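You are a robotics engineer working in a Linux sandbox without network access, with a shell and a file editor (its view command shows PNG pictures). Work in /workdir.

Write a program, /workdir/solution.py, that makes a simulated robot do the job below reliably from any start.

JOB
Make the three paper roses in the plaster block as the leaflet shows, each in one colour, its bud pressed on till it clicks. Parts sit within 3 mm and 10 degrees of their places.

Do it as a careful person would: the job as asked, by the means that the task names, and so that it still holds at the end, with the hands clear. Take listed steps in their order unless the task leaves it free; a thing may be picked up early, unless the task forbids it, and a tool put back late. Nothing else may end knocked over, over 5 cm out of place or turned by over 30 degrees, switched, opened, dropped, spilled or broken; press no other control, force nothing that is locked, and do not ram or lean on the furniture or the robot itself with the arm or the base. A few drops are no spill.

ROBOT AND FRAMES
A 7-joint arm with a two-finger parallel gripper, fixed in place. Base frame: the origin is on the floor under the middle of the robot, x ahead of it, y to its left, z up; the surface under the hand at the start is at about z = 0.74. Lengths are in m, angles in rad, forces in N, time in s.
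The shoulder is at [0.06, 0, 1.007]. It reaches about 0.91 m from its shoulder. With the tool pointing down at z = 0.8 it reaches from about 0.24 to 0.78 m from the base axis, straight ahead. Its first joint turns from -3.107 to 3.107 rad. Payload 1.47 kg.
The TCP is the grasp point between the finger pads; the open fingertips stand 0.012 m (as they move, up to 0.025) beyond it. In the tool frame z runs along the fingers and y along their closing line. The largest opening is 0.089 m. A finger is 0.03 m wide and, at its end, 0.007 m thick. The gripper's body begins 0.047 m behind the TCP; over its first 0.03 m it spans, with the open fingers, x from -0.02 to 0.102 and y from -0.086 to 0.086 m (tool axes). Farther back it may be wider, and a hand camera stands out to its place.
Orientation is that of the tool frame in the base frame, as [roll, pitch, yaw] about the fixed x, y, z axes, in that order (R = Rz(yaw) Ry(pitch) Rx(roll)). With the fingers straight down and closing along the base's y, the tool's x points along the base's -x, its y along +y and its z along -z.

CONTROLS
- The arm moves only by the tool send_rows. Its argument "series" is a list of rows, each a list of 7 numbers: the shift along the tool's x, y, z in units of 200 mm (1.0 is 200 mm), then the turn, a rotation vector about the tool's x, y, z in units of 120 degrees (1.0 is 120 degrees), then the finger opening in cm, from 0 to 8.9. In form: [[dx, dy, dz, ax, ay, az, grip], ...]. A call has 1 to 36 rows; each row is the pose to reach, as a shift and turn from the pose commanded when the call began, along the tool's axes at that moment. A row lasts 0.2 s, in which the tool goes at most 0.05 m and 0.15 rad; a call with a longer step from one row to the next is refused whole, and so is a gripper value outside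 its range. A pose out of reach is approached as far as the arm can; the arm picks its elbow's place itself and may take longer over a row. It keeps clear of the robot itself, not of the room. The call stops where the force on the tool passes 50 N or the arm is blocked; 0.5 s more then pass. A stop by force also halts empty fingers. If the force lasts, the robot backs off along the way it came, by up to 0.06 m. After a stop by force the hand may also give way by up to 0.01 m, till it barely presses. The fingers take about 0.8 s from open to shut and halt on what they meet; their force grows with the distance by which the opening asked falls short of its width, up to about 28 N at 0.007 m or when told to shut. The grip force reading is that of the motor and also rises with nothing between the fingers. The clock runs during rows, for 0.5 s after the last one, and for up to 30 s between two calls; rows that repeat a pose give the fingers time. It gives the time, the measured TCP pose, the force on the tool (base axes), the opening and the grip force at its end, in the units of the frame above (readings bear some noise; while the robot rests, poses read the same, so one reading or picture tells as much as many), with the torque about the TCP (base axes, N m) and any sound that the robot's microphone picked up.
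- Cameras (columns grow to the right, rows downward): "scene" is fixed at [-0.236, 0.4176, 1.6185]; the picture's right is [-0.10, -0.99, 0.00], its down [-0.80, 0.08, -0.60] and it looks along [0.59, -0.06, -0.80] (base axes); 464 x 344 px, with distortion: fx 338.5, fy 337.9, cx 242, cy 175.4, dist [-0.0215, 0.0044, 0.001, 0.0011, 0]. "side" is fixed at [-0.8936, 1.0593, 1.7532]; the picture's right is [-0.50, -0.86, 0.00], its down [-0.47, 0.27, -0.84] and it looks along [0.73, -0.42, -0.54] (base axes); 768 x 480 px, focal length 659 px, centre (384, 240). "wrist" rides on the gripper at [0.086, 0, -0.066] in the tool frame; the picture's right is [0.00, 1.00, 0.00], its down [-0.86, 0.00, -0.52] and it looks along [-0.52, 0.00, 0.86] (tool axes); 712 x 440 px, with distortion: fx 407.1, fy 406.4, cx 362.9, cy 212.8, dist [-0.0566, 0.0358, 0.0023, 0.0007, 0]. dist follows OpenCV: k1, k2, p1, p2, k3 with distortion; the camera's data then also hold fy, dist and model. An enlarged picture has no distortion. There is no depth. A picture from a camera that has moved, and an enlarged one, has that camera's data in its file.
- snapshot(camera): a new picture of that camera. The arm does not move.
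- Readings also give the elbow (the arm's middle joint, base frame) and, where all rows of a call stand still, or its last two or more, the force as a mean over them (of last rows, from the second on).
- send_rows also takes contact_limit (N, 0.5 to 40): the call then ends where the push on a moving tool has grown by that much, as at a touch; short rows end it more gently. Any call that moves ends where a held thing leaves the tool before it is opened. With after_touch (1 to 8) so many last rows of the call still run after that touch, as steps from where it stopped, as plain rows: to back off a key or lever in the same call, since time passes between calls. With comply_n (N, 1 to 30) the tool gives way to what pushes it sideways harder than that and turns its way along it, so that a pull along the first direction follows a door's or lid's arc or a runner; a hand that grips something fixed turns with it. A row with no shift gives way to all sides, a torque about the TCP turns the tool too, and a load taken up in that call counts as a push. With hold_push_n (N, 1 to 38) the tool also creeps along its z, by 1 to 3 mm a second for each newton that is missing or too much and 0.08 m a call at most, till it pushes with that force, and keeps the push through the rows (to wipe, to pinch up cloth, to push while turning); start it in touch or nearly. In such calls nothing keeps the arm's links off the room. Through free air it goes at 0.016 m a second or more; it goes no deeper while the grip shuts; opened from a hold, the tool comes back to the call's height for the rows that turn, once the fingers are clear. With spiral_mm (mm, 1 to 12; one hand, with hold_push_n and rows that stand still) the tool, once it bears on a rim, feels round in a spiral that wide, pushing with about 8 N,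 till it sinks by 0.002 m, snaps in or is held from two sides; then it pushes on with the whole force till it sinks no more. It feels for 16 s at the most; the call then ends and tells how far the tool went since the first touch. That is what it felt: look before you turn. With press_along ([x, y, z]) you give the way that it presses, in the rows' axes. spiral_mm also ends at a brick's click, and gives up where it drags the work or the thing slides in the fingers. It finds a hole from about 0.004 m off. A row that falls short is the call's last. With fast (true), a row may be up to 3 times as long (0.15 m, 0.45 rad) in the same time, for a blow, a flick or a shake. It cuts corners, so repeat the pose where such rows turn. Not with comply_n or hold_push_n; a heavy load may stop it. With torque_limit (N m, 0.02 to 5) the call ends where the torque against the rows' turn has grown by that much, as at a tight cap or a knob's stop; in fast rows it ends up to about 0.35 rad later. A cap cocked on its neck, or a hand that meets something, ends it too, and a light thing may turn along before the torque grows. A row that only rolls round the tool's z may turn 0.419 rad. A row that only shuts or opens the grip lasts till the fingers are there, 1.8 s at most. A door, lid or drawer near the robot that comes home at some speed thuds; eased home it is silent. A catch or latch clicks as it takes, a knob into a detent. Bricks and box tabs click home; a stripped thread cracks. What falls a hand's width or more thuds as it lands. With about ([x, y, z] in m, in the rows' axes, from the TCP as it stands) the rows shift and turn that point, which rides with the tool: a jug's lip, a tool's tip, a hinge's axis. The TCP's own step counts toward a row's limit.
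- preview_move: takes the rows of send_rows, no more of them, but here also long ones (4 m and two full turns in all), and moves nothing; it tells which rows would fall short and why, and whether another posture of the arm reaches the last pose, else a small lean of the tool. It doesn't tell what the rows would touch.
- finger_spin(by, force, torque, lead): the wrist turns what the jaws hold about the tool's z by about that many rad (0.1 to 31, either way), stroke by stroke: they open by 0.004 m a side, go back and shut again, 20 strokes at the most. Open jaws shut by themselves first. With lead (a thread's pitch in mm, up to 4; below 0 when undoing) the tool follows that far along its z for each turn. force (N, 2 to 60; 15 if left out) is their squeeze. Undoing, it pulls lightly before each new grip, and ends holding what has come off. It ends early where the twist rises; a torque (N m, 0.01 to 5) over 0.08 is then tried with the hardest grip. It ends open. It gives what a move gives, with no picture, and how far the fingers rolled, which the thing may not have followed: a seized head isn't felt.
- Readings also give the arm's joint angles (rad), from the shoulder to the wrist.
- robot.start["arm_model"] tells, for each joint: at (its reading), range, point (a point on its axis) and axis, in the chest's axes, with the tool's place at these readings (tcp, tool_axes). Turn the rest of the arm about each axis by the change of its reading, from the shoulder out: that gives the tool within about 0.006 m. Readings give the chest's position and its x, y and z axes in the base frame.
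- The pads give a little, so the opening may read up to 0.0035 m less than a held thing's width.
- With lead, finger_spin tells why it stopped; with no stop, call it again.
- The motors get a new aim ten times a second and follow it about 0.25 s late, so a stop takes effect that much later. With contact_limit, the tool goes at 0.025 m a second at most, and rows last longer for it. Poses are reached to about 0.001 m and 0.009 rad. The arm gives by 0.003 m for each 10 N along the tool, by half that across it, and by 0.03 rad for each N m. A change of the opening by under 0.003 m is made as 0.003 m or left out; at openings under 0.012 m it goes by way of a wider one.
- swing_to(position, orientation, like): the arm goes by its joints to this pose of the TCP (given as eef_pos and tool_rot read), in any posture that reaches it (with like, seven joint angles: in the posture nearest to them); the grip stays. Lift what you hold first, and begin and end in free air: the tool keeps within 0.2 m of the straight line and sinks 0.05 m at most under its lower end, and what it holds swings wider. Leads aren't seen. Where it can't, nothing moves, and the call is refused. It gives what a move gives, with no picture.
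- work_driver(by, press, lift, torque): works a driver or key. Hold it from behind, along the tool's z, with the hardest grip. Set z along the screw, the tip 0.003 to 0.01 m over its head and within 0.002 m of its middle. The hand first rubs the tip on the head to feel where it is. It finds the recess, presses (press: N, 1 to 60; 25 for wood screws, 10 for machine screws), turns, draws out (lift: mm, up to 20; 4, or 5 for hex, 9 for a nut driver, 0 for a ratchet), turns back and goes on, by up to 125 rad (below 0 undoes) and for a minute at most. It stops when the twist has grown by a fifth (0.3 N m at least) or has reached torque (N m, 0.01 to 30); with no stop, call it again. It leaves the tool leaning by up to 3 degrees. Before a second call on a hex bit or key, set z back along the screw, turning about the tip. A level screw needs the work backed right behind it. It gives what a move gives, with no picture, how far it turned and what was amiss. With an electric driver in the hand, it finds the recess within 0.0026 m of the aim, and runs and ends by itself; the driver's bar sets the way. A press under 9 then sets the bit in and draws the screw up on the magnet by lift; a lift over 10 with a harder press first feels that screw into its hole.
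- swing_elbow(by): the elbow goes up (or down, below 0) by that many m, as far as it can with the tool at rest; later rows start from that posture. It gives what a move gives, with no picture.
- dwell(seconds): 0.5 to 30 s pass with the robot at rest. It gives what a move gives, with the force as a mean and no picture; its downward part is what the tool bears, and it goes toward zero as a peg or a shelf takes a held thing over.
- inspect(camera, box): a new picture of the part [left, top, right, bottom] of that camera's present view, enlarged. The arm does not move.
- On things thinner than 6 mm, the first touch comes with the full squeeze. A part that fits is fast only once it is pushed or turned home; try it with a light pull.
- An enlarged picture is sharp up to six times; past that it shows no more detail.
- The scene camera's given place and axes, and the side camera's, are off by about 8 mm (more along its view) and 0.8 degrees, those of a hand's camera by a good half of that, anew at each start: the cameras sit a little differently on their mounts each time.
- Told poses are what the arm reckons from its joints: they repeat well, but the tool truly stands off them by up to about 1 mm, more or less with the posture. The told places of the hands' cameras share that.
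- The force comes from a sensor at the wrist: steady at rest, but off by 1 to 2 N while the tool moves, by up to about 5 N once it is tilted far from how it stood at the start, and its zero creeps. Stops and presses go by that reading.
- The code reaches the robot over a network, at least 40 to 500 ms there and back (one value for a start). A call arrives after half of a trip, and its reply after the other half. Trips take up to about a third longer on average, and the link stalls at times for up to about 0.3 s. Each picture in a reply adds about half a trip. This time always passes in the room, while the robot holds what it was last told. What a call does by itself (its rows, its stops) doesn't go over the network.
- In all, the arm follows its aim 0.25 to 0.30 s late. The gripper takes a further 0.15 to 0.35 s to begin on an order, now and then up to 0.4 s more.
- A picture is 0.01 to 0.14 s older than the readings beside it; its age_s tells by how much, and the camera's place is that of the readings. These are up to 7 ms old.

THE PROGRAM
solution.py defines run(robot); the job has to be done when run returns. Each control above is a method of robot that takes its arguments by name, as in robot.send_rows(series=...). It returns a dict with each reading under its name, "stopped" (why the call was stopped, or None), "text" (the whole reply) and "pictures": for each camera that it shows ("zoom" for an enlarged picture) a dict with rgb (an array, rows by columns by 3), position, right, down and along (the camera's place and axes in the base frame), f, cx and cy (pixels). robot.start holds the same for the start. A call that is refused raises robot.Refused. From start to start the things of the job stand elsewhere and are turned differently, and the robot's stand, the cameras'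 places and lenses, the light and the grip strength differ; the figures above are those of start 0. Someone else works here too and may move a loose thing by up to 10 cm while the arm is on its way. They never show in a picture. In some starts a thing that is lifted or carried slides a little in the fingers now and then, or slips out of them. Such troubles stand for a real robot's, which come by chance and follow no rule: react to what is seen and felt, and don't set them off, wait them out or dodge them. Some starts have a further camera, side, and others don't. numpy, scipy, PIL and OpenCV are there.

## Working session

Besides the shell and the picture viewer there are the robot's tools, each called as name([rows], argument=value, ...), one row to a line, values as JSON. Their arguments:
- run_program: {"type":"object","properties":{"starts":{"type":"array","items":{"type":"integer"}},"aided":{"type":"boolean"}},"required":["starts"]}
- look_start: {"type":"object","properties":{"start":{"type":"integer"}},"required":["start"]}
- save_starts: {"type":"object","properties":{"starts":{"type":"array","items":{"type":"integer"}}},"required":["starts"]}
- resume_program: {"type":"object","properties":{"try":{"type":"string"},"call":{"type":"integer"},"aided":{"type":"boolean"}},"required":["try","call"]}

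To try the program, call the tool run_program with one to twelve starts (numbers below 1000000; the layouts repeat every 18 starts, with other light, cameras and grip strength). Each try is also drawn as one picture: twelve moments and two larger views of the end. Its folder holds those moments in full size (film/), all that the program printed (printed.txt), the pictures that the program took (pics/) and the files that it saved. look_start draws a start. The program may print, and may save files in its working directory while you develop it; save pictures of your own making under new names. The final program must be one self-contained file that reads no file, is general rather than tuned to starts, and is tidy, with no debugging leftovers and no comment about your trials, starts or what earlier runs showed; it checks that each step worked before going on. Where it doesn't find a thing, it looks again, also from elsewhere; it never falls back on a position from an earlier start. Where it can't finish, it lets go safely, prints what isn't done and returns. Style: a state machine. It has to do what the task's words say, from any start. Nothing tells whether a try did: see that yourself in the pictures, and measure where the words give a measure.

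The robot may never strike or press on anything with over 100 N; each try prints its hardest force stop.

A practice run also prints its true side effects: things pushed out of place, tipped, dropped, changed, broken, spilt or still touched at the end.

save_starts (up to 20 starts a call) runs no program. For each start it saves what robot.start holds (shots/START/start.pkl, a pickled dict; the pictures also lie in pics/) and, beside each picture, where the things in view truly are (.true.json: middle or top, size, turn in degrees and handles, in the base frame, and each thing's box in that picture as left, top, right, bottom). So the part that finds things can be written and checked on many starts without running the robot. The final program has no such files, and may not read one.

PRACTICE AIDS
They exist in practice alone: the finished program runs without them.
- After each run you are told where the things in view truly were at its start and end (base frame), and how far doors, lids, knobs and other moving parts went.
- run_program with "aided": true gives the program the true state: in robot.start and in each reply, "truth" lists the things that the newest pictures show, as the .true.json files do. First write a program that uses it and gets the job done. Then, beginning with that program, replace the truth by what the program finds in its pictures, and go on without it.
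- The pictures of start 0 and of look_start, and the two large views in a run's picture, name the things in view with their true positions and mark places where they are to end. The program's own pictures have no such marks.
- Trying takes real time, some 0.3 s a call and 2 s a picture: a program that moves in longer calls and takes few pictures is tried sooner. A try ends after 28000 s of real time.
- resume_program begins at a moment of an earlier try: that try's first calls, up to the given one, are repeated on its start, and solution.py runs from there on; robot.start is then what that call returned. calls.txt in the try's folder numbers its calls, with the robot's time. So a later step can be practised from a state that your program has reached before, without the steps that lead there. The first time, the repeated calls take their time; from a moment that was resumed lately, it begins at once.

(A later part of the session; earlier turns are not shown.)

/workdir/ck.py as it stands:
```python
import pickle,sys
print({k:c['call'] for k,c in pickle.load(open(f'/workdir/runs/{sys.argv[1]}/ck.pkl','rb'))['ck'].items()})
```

```bash
cd /workdir && ls && wc -l src/*.py && cat src/i_job.py
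```

```text
ba0.py
ba1.py
build.sh
ck.py
dev.py
dev_collect.py
dev_run.py
ed.py
fits.pkl
he2.npy
inj.py
inj2.py
kin.py
lg.sh
lib.py
lib_probe.py
log.txt
look.py
mk.sh
mont.py
off.py
pics
poses_C.npy
poses_L.npy
poses_M.npy
poses_S.npy
runs
sg.py
shape0.py
shape1.py
shape2.py
shape3.py
shape_C.npy
shape_L.npy
shape_M.npy
shape_S.npy
shots
sm.py
solution.py
src
start0
sv.py
t_aud.py
t_bud.py
t_bud2.py
t_bud3.py
t_cal.py
t_cls.py
t_col.py
t_drag.py
t_end.py
t_fit.py
t_fit2.py
t_g.py
t_h.py
t_inv.py
t_k.py
t_leaf.py
t_leaf2.py
t_lying.py
t_miss.py
t_mos.py
t_n.py
t_r.py
t_r2.py
t_rec.py
t_rev.py
t_s.py
t_shove.py
t_show.py
t_sides.py
t_spin.py
t_st2.py
t_stand.py
t_stem.py
t_sur.py
t_why.py
v
x1.py
x_cal.py
   322 src/a_core.py
   201 src/a_eye.py
   174 src/b_shapes.py
    28 src/c_parts.py
   199 src/d_fit.py
   184 src/e_survey.py
   199 src/f_bench.py
   146 src/g_motion.py
   196 src/h_grasp.py
   588 src/i_job.py
  2237 total
# ---------------------------------------------------------------- the job

Step = namedtuple("Step", "shape colour rose")
LAYERS = (CALYX, LARGE, MEDIUM, SMALL, BUD)
ROSES = {RED: "red", CREAM: "cream", PINK: "pink"}
STEPS = [Step(shape, GREEN if shape in (STEM, CALYX) else colour, rose)
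         for shape in (STEM, *LAYERS, None) for rose, colour in enumerate(ROSES)]
SPOT_RADIUS = {STEM: 6, CALYX: 17.5, LARGE: 26, MEDIUM: 19.5, SMALL: 13, BUD: 8}
TABLE = 740.0
HOLE_DEPTH = 35.0
TRIES = 12
REPAIRS = 8
HOVER = 20.0
SEARCH = [0 * Z] * 2 + [radius * heading(side * DEG) for radius, first in ((1, 0), (1.8, 30))
                        for side in first + np.array([0, 180, 60, 240, 120, 300])]


class Job:
    """The state machine. Each state is a method that returns the next one.

    The steps fit one part each; the last three, which have no shape, check a finished rose.
    """

    def __init__(self, robot):
        self.arm = Arm(robot)
        self.eye = Eye(self.arm)
        self.bench = self.pilot = None
        self.steps = list(STEPS)
        self.setbacks, self.repairs, self.misses, self.tried, self.searched = 0, 0, 0, [], []
        self.part = self.views = self.held = self.placing = self.touched = self.trouble = None

    def run(self):
        state = self.survey
        while state:
            try:
                state = state()
            except Exception as trouble:
                self.trouble = trouble
                self.setbacks += 1
                state = self.recover if self.setbacks <= TRIES else self.give_up

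    @property
    def step(self):
        return self.steps[0]

    @property
    def rose(self):
        return self.bench.roses[self.step.rose]

    # ------------------------------------------------------------ states

    def survey(self):
        """Pictures of the whole bench from an arc round the robot, another one after each setback."""
        arm, kin = self.arm, self.arm.kin
        radius, shift = ((530, 0), (560, 6), (500, 3))[self.setbacks % 3]
        sights = np.array([(side, 23) for side in range(-78, 105, 13)] + [(104, 35), (104, 47)]) - (shift, 0)
        poses = [self.eye.facing([*kin.shoulder[:2], TABLE + 454] + radius * heading(side),
                                 hand_axes(side + 90 * DEG, pitch), 0) for side, pitch in sights * DEG]
        if self.pilot:
            self.pilot.travel(poses[0])
        else:
            arm.move(Pose([*arm.aim.p[:2], max(arm.aim.p[2], TABLE + 350)], arm.aim.R))
            if not any(arm.swing(poses[0], joints) for joints in kin.postures(poses[0])):
                raise Setback("the arm does not reach the place to look from")
        self.views = []
        for pose in poses:
            arm.move(pose, rest=1)
            self.views.append(self.eye.wide())
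        if not self.pilot:
            return self.calibrate
        self.bench.follow_block(self.views)
        self.bench.follow_stems(self.views)
        self.bench.update(self.views)
        return self.begin

    def calibrate(self):
        """Finds the block, and with its holes the true mount of the camera."""
        self.eye.palette = Palette(self.views)
        block = find_block(self.views, TABLE + BLOCK_SIZE[2])
        if block is None:
            raise Setback("the block is not to be seen")
        bench = Bench(block)
        bench.update(self.views)
        pilot, out, views = Pilot(self.arm, self.eye, bench), self.arm.kin.azimuth(block.p), []
        for side, pitch, distance in ((90, 31, 300), (90, 0, 170), (45, 0, 230), (0, 10, 200), (-45, 0, 230),
                                      (-90, 0, 170), (-90, 31, 300)):
            pose = self.eye.facing(block.p, hand_axes(out + side * DEG, pitch * DEG), distance)
            if pilot.roomy(bench.obstacles(), pose, pilot.MARGIN):
                pilot.travel(pose)
                views.append(self.eye.wide())
        for view in self.views:
            view.forget()
        block = calibrate(self.eye, self.views + views, block)
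        if block is None:
            raise Setback("the block's holes are not to be seen")
        if block.R[:, 0] @ heading(out + 90 * DEG) > 0:
            block = block * Pose(0 * Z, turn(Z * np.pi))
        for view in self.views:
            view.forget()
        self.bench = Bench(block)
        self.bench.update(self.views)
        self.pilot = Pilot(self.arm, self.eye, self.bench)
        return self.begin

    def begin(self):
        """Takes up the present step."""
        if not self.steps:
            return self.finish
        if self.rose and self.rose[-1].shape is self.step.shape:
            return self.verify
        if self.needs_twist():
            return self.twist
        return self.locate if self.step.shape else self.review

    def advance(self):
        self.steps.pop(0)
        self.setbacks, self.misses, self.tried, self.searched, self.touched = 0, 0, [], [], None
        return self.begin

    def locate(self):
        """Looks closely at the likely spots till the step's part is among them, at last at its seat."""
        shape, colour, _ = self.step
        for spot in self.candidates():
            self.views = self.pilot.look_at(spot.middle, *((78, 14 * DEG) if spot.standing else (shape.field, 0)))
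            self.bench.blank(self.views, spot.middle[2])
            pose = self.views and self.identify(spot)
            if pose:
                self.bench.forget(spot, pose(shape.skin))
                self.part = Part(shape, colour, self.bench.settled(shape, pose))
                return self.grasp
            self.searched.append(spot.middle)
        if self.setbacks % 2 == 0:
            raise Setback("the part is not to be seen")
        self.assume_seated()
        return self.begin

    def grasp(self):
        """Takes the part, if possible with a grasp that also lets it be fitted."""
        arm, pilot, (shape, colour, pose) = self.arm, self.pilot, self.part
        grasp, opening = self.choose_grasp()
        if grasp is None:
            return self.shove
        tool = pose * grasp.pose
        self.tried.append(tool)
        arm.set_grip(opening)
        pilot.travel(tool.shifted(-45 * tool.axis), self.part)
        view = self.eye.close(pose(SPIKE.middle if shape is STEM else shape.middle), 45)
        self.bench.blank([view], pose(shape.middle)[2])
        found = fit(shape, colour, [view], pose, CLOSE, Prior(pose, np.eye(3), [2, 2, 1, 0.03, 0.03, 0.05]))
        if found.support < 0.45:
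            raise Setback("the part is no longer where it was")
        tool = tool.shifted(found.pose(grasp.pose.p) - tool.p)
        if grasp.size:
            self.close_on(tool, grasp)
        else:
            pilot.slide(tool.shifted(14 * Z), 20)
            arm.feel(tool.shifted(-3 * Z), 0.7, 5)
        self.carry(arm.pose.inverse() * found.pose)
        pilot.lift(shape is STEM and pose.tilt < 30 * DEG, self.part)
        if not grasp.family:
            return self.set_down
        self.measure_held()
        return self.align

    def shove(self):
        """Pushes a part that no grasp can get at into the open, with the shut fingertips."""
        arm, pilot = self.arm, self.pilot
        obstacles = np.r_[self.bench.obstacles(self.part), self.bench.clutter(self.views, self.part, False)]
        tool, shift = shoving(pilot, obstacles, self.part, self.tried)
        self.tried.append(tool)
        arm.set_grip(0)
        pilot.travel(tool.shifted(-45 * tool.axis), self.part)
        arm.feel(tool, 3, 4)
        arm.feel(arm.aim.shifted(shift), 4, 6)
        raise Setback("the part lay out of the fingers' reach")

    def align(self):
        """Measures the target from beside its place and the held part over it, in the attitude for fitting."""
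        shape = self.step.shape
        for self.placing in [] if self.needs_twist() else self.placings(self.held, self.arm.opening):
            peeks = self.pilot.peeks(self.over(0) * self.held.inverse(), self.mouth(), 7)
            if len(peeks) == 2:
                break
        else:
            return self.set_down
        views = [self.pilot.picture(pose, self.mouth() - (0 if shape is STEM else 15) * Z, 38) for pose in peeks]
        if shape is STEM:
            self.measure_block(views)
        elif not self.measure_rose(views):
            return self.go_back
        self.adjust_placing()
        self.bring(self.over(HOVER))
        view = self.measure_held()
        if shape is not STEM:
            self.measure_spike(views + [view.behind([view.tool(self.pilot.load)])])
        self.adjust_placing()
        return self.insert

    def insert(self):
        """Lowers the part into or onto its place. Where it meets a rim, the next try goes beside."""
        arm, shape, pose = self.arm, self.step.shape, self.placing.pose
        aside = SEARCH[self.misses % len(SEARCH)] * (0.9 if shape is BUD else 1.3)
        over = self.over(3).shifted(aside)
        self.bring(over, 0.35 if shape is BUD else 0.5)
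        arm.clicked = False
        arm.feel(arm.aim.shifted(-9 * Z), 1, 3 if shape is STEM else 5)
        self.check_held()
        sunk = over.p[2] - (arm.pose * self.held).p[2]
        if sunk < 7:
            self.misses += 1
            self.touched = self.mouth()[2] + 3 - sunk if abs(sunk - 3) < 2.5 else None
            self.pilot.slide(arm.aim.shifted(HOVER * Z), 6)
            if self.misses % 5 == 0:
                raise Setback("the part does not go into its place")
            return self.align
        arm.feel(Pose([*self.hole()[:2], pose.p[2]], pose.R) * self.held.inverse(), 2, 5)
        self.check_held()
        if (arm.pose * self.held).p[2] - pose.p[2] > 4:
            raise Setback("the part sticks on its way down")
        return self.release

    def release(self):
        """Lets the part settle on its seat and draws the hand off."""
        self.shift_rose((self.hole() - self.rose[-1].pose.p) * [1, 1, 0] if self.rose else 0 * Z)
        self.rose.append(self.part._replace(pose=Pose(self.seats()[0].p, self.placing.pose.R)))
        self.let_go(Z)
        return self.press if self.step.shape is BUD else self.verify

    def verify(self):
        """Looks whether the part sits where it should; one that sits wrongly is taken again."""
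        shape, colour, pose = self.rose[-1]
        point = pose((STEM.height - 15) * Z if shape is STEM else shape.middle)
        peeks = self.pilot.peeks(self.arm.aim.shifted(-30 * Z), point, 10) if self.arm.aim.distance(pose) < 220 else []
        self.views = [self.pilot.picture(tool, point, 40) for tool in peeks]
        found = self.views and seek(shape, colour, self.views, pose, [3, 3, 3, 0.1, 0.1, 0.3])
        if not (found and self.seated(found)):
            self.views = self.pilot.look_at(pose(shape.middle), shape.radius + 25, 14 * DEG * (shape is STEM))
            around = pose(shape.middle) + lattice(4, (-32, 32), (-32, 32), (-12, 36))
            found = self.views and (recognise_standing(self.views, pose.p) if shape is STEM else
                                    recognise(shape, colour, self.views, around))
        if found and self.seated(found):
            self.rose[-1] = Part(shape, colour, self.seats()[0])
            top = COLLAR * Z if shape is STEM else shape.middle
            self.shift_rose((found.pose(top) - pose(top)) * [1, 1, 0])
            return self.press if shape is BUD else self.advance
        self.rose.pop()
        if not found or found.support < 0.5 or len(self.tried) > TRIES:
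            raise Setback("the part is not on its place")
        self.part = Part(shape, colour, found.pose.shifted(np.clip(pose.p[2] - found.pose.p[2], 0, 3) * Z))
        return self.grasp

    def press(self):
        """Pushes the bud with the shut fingertips till it clicks, steering against the arm's sideways give."""
        arm, pose = self.arm, self.rose[-1].pose
        arm.set_grip(0)
        top = self.go_over(pose(BUD.height * Z), arm.kin.azimuth(pose.p))
        if arm.feel(top.shifted(-4 * Z), 1, 3) or arm.aim.p[2] > top.p[2] + 7:
            raise Setback("the bud is not on its spike")
        touch, rest, way = arm.pose, arm.force[2], [arm.aim]
        while not arm.clicked and arm.force[2] - rest < 33 and len(way) < 18:
            arm.feel(arm.aim.shifted(0.7 * (touch.p - arm.pose.p) * [1, 1, 0] - 2 * Z), 0.7, 36)
            way.append(arm.aim)
        arm.follow([(pose, 2) for pose in way[::-1]] + [(way[0].shifted(3 * Z), 1.5), (way[0].shifted(40 * Z), 15)])
        if not arm.clicked:
            raise Setback("the bud does not click")
        return self.advance

    def review(self):
        """Measures how a finished rose stands in its hole."""
        shape, colour, pose = self.rose[2]
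        views = self.pilot.look_at(pose(shape.middle), 42)
        found = views and seek(shape, colour, views, pose, [3, 3, 1, 0.02, 0.02, 0.05], self.rose[3:])
        if not found or found.support < 0.4:
            raise Setback("the rose is not as it was left")
        self.shift_rose(1.25 * (found.pose(shape.height * Z) - self.hole()) * [1, 1, 0]
                        - (self.rose[-1].pose.p - self.hole()) * [1, 1, 0])
        lean = np.linalg.norm((self.rose[-1].pose.p - self.hole())[:2])
        return self.advance if lean < min(1.6 + 0.3 * len(self.tried), 2.4) or len(self.tried) > 7 else self.straighten

    def straighten(self):
        """Brings a leaning rose upright by nearly shutting the fingers round its bud, allowing for the last miss."""
        arm, bud = self.arm, self.rose[-1].pose
        by, beyond = (self.hole() - bud.p) * [1, 1, 0], 0 * Z
        for last in self.tried[-1:]:
            beyond = np.clip(last.p - self.hole() + 0.7 * (by @ last.R[:, 1]) * last.R[:, 1], -2, 2) * [1, 1, 0]
        arm.set_grip(36)
        top = self.go_over(bud(BUD.height * Z) + by + beyond, np.arctan2(by[0], -by[1]))
        self.tried.append(top)
        if not arm.feel(top.shifted(-7.5 * Z), 1.5, 3):
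            raise Setback("the fingers met something beside the bud")
        arm.set_grip(16.5)
        arm.set_grip(30)
        self.pilot.slide(top.shifted(40 * Z), 12)
        self.shift_rose(by)
        return self.review

    def twist(self):
        """Turns back a rose that has been knocked round, by the tip of its spike or by its bud."""
        arm, (shape, _, pose), angle = self.arm, self.rose[-1], self.twist_angle()
        width, point = (15, pose(BUD.height * Z)) if shape is BUD else (4, self.rose[0].pose(STEM.height * Z))
        self.repairs += 1
        arm.set_grip(width + 9)
        top = self.go_over(point, arm.kin.azimuth(point) - angle / 2)
        arm.feel(top.shifted(-8 * Z), 1.5, 3)
        arm.pinch(width)
        self.pilot.slide(Pose(arm.aim.p, turn(Z * angle) @ arm.aim.R))
        self.let_go(Z)
        return self.survey

    def go_back(self):
        """Lays the part down and takes up the step of the rose's top part again, which has been knocked."""
        shape, colour, _ = self.rose[-1]
        self.repairs += 1
        self.set_down()
        self.steps.insert(0, Step(shape, colour, self.step.rose))
        return self.survey

    def set_down(self):
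        """Lays the part on a free place, to be taken anew; opens wide, since a lost one may be caught in the hand."""
        arm, (shape, colour, _), held = self.arm, self.step, self.held
        if not arm.pinches:
            self.held = None
        way = resting_way(self.pilot, shape, held)
        if way is None:
            raise Setback("there is no place to lay the part down")
        self.pilot.travel(way.tool.shifted(40 * Z))
        arm.feel(way.tool.shifted(-2 * Z), 2, 2.5)
        middle = (arm.pose * held)(shape.middle)
        arm.set_grip(max(arm.opening, WIDTHS.get(shape, 0)) + RELEASE + 2)
        self.let_go(Z)
        arm.set_grip(OPEN)
        self.bench.spots.append(Spot(colour, middle, SPOT_RADIUS[shape], False))
        self.searched = []
        if len(self.tried) > TRIES:
            raise Setback("no grasp lets the part be fitted")
        return self.survey if self.setbacks else self.begin

    def recover(self):
        """Gets the hand clear. A part that is still held well is tried again; else the bench is mapped anew."""
        arm = self.arm
        if not self.pilot:
            return self.survey
        if not self.held:
            self.let_go(-arm.aim.axis)
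            return self.survey
        offset = (arm.pose * self.held).p - self.mouth()
        arm.move(arm.aim.shifted(np.clip(35 - offset[2], 1, 80) * Z), 10, rest=1)
        if not arm.pinches and np.linalg.norm(offset[:2]) < 30:
            self.assume_seated()
        if not arm.pinches and self.step.shape is STEM:
            self.let_go(Z)
            return self.survey
        if isinstance(self.trouble, Slip) or not arm.pinches or self.setbacks % 3 == 0:
            return self.set_down
        self.measure_held()
        return self.align

    def finish(self):
        print("The three roses are made.")

    def give_up(self):
        """Lays down what the hand holds, draws it off and tells what is left."""
        if self.held:
            with suppress(Exception):
                self.set_down()
        with suppress(Exception):
            self.let_go(Z)
        left = [f"{shape.name if shape else 'check'} of the {list(ROSES.values())[rose]} rose"
                for shape, _, rose in self.steps]
        print(f"Stopped because {self.trouble}. Not done: {', '.join(left)}.")

    # ------------------------------------------------------------ what the states share

    def candidates(self):
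        """The spots that may be the step's part, the likeliest and least searched first.

        After setbacks, the roses' heads and the block's top under them are searched as well.
        """
        bench, (shape, colour, _) = self.bench, self.step

        def doubt(spot):
            size = 0 if spot.standing else abs(np.log(spot.radius / SPOT_RADIUS[shape])) + 0.5 * (shape is STEM)
            looks = sum(np.linalg.norm(spot.middle - old) < 20 for old in self.searched)
            return size + 0.4 * looks + max(0.0, -bench.on_mat(spot.middle) - 100) / 300

        spots = [spot for spot in bench.spots if spot.colour == colour and spot.standing <= (shape is STEM)]
        spots = [spot for spot in sorted(spots, key=doubt) if doubt(spot) < 1 + 0.5 * self.setbacks][:4]
        if shape is not STEM and self.setbacks and self.setbacks % 2 == 0:
            height = STEM.height - HOLE_DEPTH if colour != GREEN and self.setbacks % 4 else 12
            spots += [Spot(colour, bench.block([x, 0, height]), 0, False) for x in range(-100, 101, 40)]
        return spots

    def identify(self, spot):
        """The pose of the step's part if the views show it at or near a spot."""
        shape, colour, _ = self.step
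        mosaic, table = local_mosaic(self.views, spot.middle, shape.field, 1.0), self.bench.table
        if shape is STEM:
            fits = find_standing_stems(mosaic, table)
            fits = fits or [recognise_lying(self.views, *find_green_line(mosaic, table)[1:])]
            found = min(fits, key=lambda found: np.linalg.norm(found.pose(STEM.middle) - spot.middle))
            return found.pose if min(found.support, found.detail) > 0.5 else None
        low = 4, 110 if self.bench.off_block(spot.middle) < 40 else 32
        heights = low if spot.middle[2] < table + 115 else (115, 180)
        middles = [*spot.middle[:2], table] + lattice(4, (-32, 32), (-32, 32), heights)
        found = recognise(shape, colour, self.views, middles)
        right = found.support > 0.55 and colour_share(shape, colour, self.views, found.pose) > 0.6
        return found.pose if right else None

    def hole(self):
        return self.bench.block(HOLES[self.step.rose] * X)

    def seats(self):
        """The poses, all alike, that the step's part is to end in."""
        shape, block = self.step.shape, self.bench.block
        if shape is STEM:
            return [Pose(self.hole() - HOLE_DEPTH * Z, block.R)]
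        level = LAYERS.index(shape)
        spins = np.arange(0, 360, 15) if shape is BUD else np.arange(0, 360, 60) + 30 * (level % 2)
        return [Pose(self.rose[0].pose((COLLAR + level * Bowl.HUB) * Z), block.R @ turn(Z * spin * DEG))
                for spin in spins]

    def assume_seated(self):
        """Puts the step's part on its seat in the map, where it will be checked next."""
        shape, colour, _ = self.step
        self.rose[:] = [part for part in self.rose if part.shape is not shape] + [Part(shape, colour, self.seats()[0])]

    def seated(self, found):
        """Whether a fit shows the step's part on its seat."""
        seat = min(self.seats(), key=found.pose.angle)
        if self.step.shape is BUD:
            return (found.support > 0.6 and abs(found.pose.axis[2]) > 0.97
                    and np.linalg.norm(found.pose(BUD.middle) - seat(BUD.middle)) < 8)
        return (found.support > 0.5 and found.pose.angle(seat) < (8.5 if self.setbacks else 6) * DEG
                and found.pose.p[2] - seat.p[2] < 2.5 and found.pose.distance(seat) < 7)

    def twist_angle(self):
        return wrap(self.bench.block.spin - self.rose[0].pose.spin)

    def needs_twist(self):
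        """Whether the rose stands turned and can be turned back; the small ring keeps the fingers from the spike."""
        return (bool(self.rose) and self.rose[-1].shape is not SMALL and self.repairs < REPAIRS
                and abs(self.twist_angle()) > 6 * DEG)

    def mouth(self):
        """Where the part first meets its place: at the hole's rim or the spike's tip."""
        return self.hole() if self.step.shape is STEM else self.rose[0].pose(STEM.height * Z)

    def over(self, height):
        """The part's pose for fitting, so far over the mouth."""
        return Pose(self.mouth() + height * Z, self.placing.pose.R)

    def choose_grasp(self):
        """The best grasp for taking and fitting, with the opening to come with; None if there is none left.

        If need be, it is one that only moves the part, or one that nudges loose parts.
        """
        shape, _, pose = self.part
        known, fitting = self.bench.obstacles(self.part), {(): 12}
        usual = list(wedge_grasps()) if shape is CALYX and pose.tilt > 160 * DEG else GRASPS[shape]
        for loose, makeshift in itertools.product((True, False), (False,) if shape is STEM else (False, True)):
            obstacles = np.r_[known, self.bench.clutter(self.views, self.part, loose)]
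            best = np.inf, None, None
            grasps = makeshift_grasps(shape) if makeshift else usual
            for cost, grasp, opening in picks(self.bench, obstacles, self.part, grasps):
                tool = pose * grasp.pose
                repeats = sum(tool.distance(old) < 30 and tool.angle(old) < 25 * DEG for old in self.tried)
                cost += 4 * repeats
                if repeats < 4 and cost + fitting.get(grasp.family, 0) < best[0] and all(
                        self.pilot.reaches(known, tool.shifted(by)) for by in (0 * Z, -45 * tool.axis, 55 * Z)):
                    if grasp.family not in fitting:
                        ways = self.placings(grasp.pose.inverse(), grasp.width)
                        fitting[grasp.family] = min([way.cost for way in ways] + [12])
                    best = min(best, (cost + fitting[grasp.family], grasp, opening), key=lambda entry: entry[0])
            if best[1]:
                break
        return best[1:]

    def close_on(self, tool, grasp):
        """Takes the open fingers round the part and shuts them."""
        arm = self.arm
        self.pilot.slide(tool.shifted(-25 * tool.axis), 20)
        if not arm.feel(tool, 3, 4) and arm.aim.distance(tool) > 2:
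            self.tried += [tool] * 2
            raise Setback("the fingers met something on the way to the part")
        arm.pinch(grasp.width)
        if not arm.pinches or arm.opening > max(grasp.size, grasp.width) + 3:
            raise Setback("the fingers did not close on the part")

    def placings(self, held, width):
        """The ways to fit the part; a stem that is held from the side may first be stood in turned wrongly."""
        obstacles, seats = self.bench.obstacles(), self.seats()
        ways = placings(self.pilot, obstacles, seats, held, width)
        if self.step.shape is STEM and self.part.pose.tilt > 30 * DEG:
            seats = [seats[0] * Pose(0 * Z, turn(Z * spin * DEG)) for spin in range(15, 360, 15)]
            ways += [way._replace(cost=way.cost + 3) for way in placings(self.pilot, obstacles, seats, held, width)]
        return ways

    def adjust_placing(self):
        """Keeps to the chosen way of fitting, with the latest measures."""
        tool, ways = self.placing.tool, self.placings(self.held, self.arm.opening)
        self.placing = min(ways, key=lambda way: way.tool.angle(tool), default=None)
        if self.placing is None or self.placing.tool.angle(tool) > 25 * DEG:
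            raise Setback("the part has shifted in the fingers")

    def carry(self, held):
        self.held = held
        self.pilot.load = held and held(self.step.shape.skin)

    def let_go(self, away):
        """Opens the fingers a little, if they hold something, and draws the hand off."""
        if self.arm.pinches:
            self.arm.set_grip(self.arm.opening + RELEASE + 2)
        self.carry(None)
        clear = self.arm.aim.shifted(20 * away)
        self.arm.follow([(clear, 7), (clear.shifted(30 * Z), 15)], rest=1)

    def go_over(self, point, side):
        """Goes over a point, fingers down and closing about across a heading; gives the pose with the tips at it."""
        obstacles = self.bench.obstacles()
        for change in np.array([0, 180, 25, -155, -25, 155, 50, -130, -50, 130, 90, -90]) * DEG:
            tool = Pose(point + finger_reach(self.arm.opening) * Z, hand_axes(side + change))
            if self.pilot.roomy(obstacles, tool.shifted(14 * Z), 6):
                self.pilot.travel(tool.shifted(14 * Z))
                return tool
        raise Setback("the bud can't be reached from above")

    def check_held(self):
        if not self.arm.pinches:
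            raise Slip("the part has slipped out")

    def measure_held(self):
        """Fits the part as it sits in the fingers; gives the picture."""
        shape = self.step.shape
        self.check_held()
        pose = self.arm.pose * self.held
        view = self.eye.close(pose(shape.middle), max(shape.radius + 8, 28))
        found = recognise_held(shape, view, pose, self.arm.opening)
        if found.support < 0.5:
            raise Slip("the part is not in the fingers as it should be")
        self.carry(view.tool.inverse() * found.pose)
        return view

    def measure_block(self, views):
        block = self.bench.block
        found = fit(BLOCK, None, views, block, CLOSE, Prior(block, np.eye(3), [2, 2, 0.7, 1e-4, 1e-4, 0.005]))
        if found.detail < 0.4:
            raise Setback("the hole is not where it was")
        self.bench.move_block(found.pose)

    def measure_rose(self, views):
        """Finds the rose by its top part. False if that has to be seen to first."""
        shape, colour, pose = self.rose[-1]
        found = seek(shape, colour, views, pose, [3, 3, 1, 0.03, 0.03, 0.1])
        if self.repairs < REPAIRS and (found.support < 0.5 or found.pose.angle(pose) > 7 * DEG):
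            return False
        if found.support < 0.4:
            raise Setback("the rose is not as it was left")
        point = COLLAR * Z if shape is STEM else 0 * Z
        self.shift_rose(found.pose(point) - pose(point))
        return True

    def measure_spike(self, views):
        """Finds the spike's tip; once the part has touched it, its height is known."""
        if self.touched:
            self.shift_rose((self.touched - self.mouth()[2]) * Z)
        spread = [1.2, 1.2, 0.2 if self.touched else 0.7, 0.005, 0.005, 1e-3]
        found = seek(SPIKE, None, views, self.rose[0].pose, spread, self.rose[1:])
        if found.support > 0.5:
            self.shift_rose(found.pose(STEM.height * Z) - self.mouth())

    def shift_rose(self, by):
        self.rose[:] = [part._replace(pose=part.pose.shifted(by)) for part in self.rose]

    def bring(self, pose, tolerance=3.0):
        """Brings the held part over to a pose; where the joints stick short of it, comes from the other side."""
        goal, aim = pose * self.held.inverse(), self.arm.aim
        level = max(aim.p[2], goal.p[2])
        self.pilot.follow([(Pose([*aim.p[:2], level], aim.R), 10), (Pose([*goal.p[:2], level], goal.R), 20),
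                           (goal, 12)])
        for _ in range(4):
            miss = (pose.p - (self.arm.pose * self.held).p) * [1, 1, 0]
            if np.linalg.norm(miss) < tolerance:
                break
            self.pilot.follow([(goal.shifted(3 * unit(miss)), 3)] * 2 + [(goal, 1.5)])


def run(robot):
    Job(robot).run()
```

```bash
cd /workdir && python3 t_rev.py 046; cat t_rev.py; ls runs 2>/dev/null | tail -30
```

```text
60 0 [ 3.1 -1.6]t1.7 [-0.1  0.6]t0.4
60 1 [-0.   0.7]t0.3
60 2 [ 3.1 -3.2]t1.7 [-0.2  0.2]t0.3
61 0 [-2.5 -3.3]t1.3 [-0.6 -0.6]t0.4
61 1 [-0.1 -3. ]t1.2 [ 0.  -0.5]t0.4
61 2 [ 1.  -1.6]t0.8 [0.2 1.4]t0.2 [-0.2 -1.8]t0.9 [0. 2.]t0.6 [-0.  -2.4]t0.8 [-0.3  1.9]t0.6 [ 1.3 -2.1]t0.7 [-0.9  1.4]t0.7
62 0 [-0.9  2.9]t1.4 [ 0.3 -0.6]t0.1
62 1 [ 0.5 -0.1]t0.5
62 2 [-2.4  2.6]t2.0 [-0.4 -0.4]t0.4
63 0 [-2.5  0.9]t1.2 [ 1.3 -0.7]t0.1
63 1 [ 0.6 -0.8]t0.2
63 2 [-2.7 -1.9]t1.3 [1.2 0.3]t0.3
64 0 [-3.  -3.2]t1.9 [ 0.3 -0. ]t0.2
64 1 [3.6 1.2]t1.2 [-0.6 -1.1]t0.4
64 2 [-2.   1.4]t0.7 [ 0.9 -0.1]t0.5
65 0 [-0.6 -0.5]t0.2
65 1 [-1.  -1.5]t0.4 [0.3 0.9]t0.6
65 2 [-0.1 -0.3]t0.2
66 0 [3.2 3.2]t2.0 [0.  0.3]t0.2
66 1 [3.  2.4]t1.5 [-0.3 -0.4]t0.2
66 2 [-0.1 -3.5]t1.5 [ 0.2 -0.4]t0.5
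67 0 [ 3.4 -1.9]t1.8 [0.2 0.6]t0.2
67 1 [2.7 0. ]t0.7 [-0.6  0.7]t0.3
67 2 [ 2.5 -2.3]t1.3 [-0.6  1.1]t0.3
68 0 [ 2.3 -1.1]t1.1 [-0.6  0.1]t0.3
68 1 [-0.3 -0.5]t0.2
68 2 [-1.4 -0.5]t0.2 [-1.3 -0.7]t0.2
69 0 [ 2.8 -2.4]t0.9 [0.5 0.8]t0.4
69 1 [-2.7  1.2]t1.6 [ 1.2 -0.2]t0.5
69 2 [-2.6  2.5]t1.9 [ 0.7 -1.2]t0.3
70 0 [-2.2 -2.4]t2.0 [0.5 0.8]t0.5
70 1 [-0.   3.8]t1.0 [0.1 0. ]t0.3
70 2 [ 3.3 -1.6]t1.6 [0.8 1.3]t0.2
71 0 [0.3 2.7]t0.9 [-0.5 -1.2]t0.5
71 1 [ 2.9 -0.3]t1.2 [-0.6  0.5]t0.3
71 2 [3.7 3.4]t1.5 [ 3.1 -0. ]t1.5 [ 3.2 -0.3]t1.2 [-1.1  0.1]t0.5
import re,sys,pickle,glob,numpy as np
np.set_printoptions(precision=1,suppress=True)
for run in sorted(glob.glob('runs/'+sys.argv[1]+'*')):
    ck=pickle.load(open(run+'/ck.pkl','rb'))['ck']; 
    if 18 not in ck: continue
    p,R=ck[18]['block']; L=open(run+'/log.txt').read().split('\n'); out={}
    for i,l in enumerate(L):
        m=re.match(r'(\d+):review',l)
        if m:
            k=int(m[1])-18
            for x in L[i+1:i+30]:
                if 'seek large' in x:
                    q=np.float64(re.search(r'n \d+ \[(.*?)\]',x)[1].split()); t=float(re.search(r'tilt (\S+)',x)[1])
                    out.setdefault(k,[]).append(f'{((q-p)@R-[80*(k-1),0,0])[:2]}t{t}'); break
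    for k,v in out.items(): print(run[-2:],k,*v)
039_start43
040_start43
041_start43
042_start46
043_start48
043_start49
043_start50
043_start51
043_start52
043_start53
043_start54
043_start55
043_start56
043_start57
043_start58
043_start59
044_start56
045_start47
046_start60
046_start61
046_start62
046_start63
046_start64
046_start65
046_start66
046_start67
046_start68
046_start69
046_start70
046_start71
```

```bash
cd /workdir; cat lg.sh; python3 ck.py 046_start67; python3 ck.py 046_start61; grep -n "^18:\|^19:\|^20:" runs/046_start67/log.txt | head -40
```

```text
#!/bin/bash
# lg.sh RUN FROM TO [all]: log of steps FROM..TO
awk -v a=$2 -v b=$3 '/^[0-9]+:/{split($1,x,":"); s=x[1]+0} s>=a && s<=b' /workdir/runs/$1/log.txt | if [ -z "$4" ]; then grep -v -E "picture #|swing 0  p.*\]  *$|send_ [0-9]+  p.*\]  *$"; else grep -v "picture #"; fi | sed -e 's/stopped in row/STOP/; s/: the force on the tool changed[^[]*/ /; s/  */ /g' | cut -c1-220
{0: 51, 1: 85, 2: 122, 3: 154, 4: 247, 5: 281, 6: 311, 7: 343, 8: 372, 9: 404, 10: 454, 11: 486, 12: 518, 13: 556, 14: 587, 15: 618, 16: 694, 17: 738, 18: 805, 19: 821, 20: 839, 21: 853}
{0: 51, 1: 81, 2: 120, 3: 152, 4: 193, 5: 224, 6: 256, 7: 290, 8: 319, 9: 348, 10: 379, 11: 411, 12: 467, 13: 501, 14: 529, 15: 559, 16: 600, 17: 661, 18: 705, 19: 723, 20: 743, 21: 827}
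1180:18:review None 0 call 805 t 1114 real 1896
1186:18:straighten None 0 call 809 t 1118 real 1904
1194:18:review None 0 call 816 t 1131 real 1924
1201:19:review None 1 call 821 t 1137 real 1932
1207:19:straighten None 1 call 825 t 1140 real 1938
1217:19:review None 1 call 834 t 1156 real 1961
1224:20:review None 2 call 839 t 1162 real 1969
1230:20:straighten None 2 call 843 t 1166 real 1975
1237:20:review None 2 call 849 t 1177 real 1989
```

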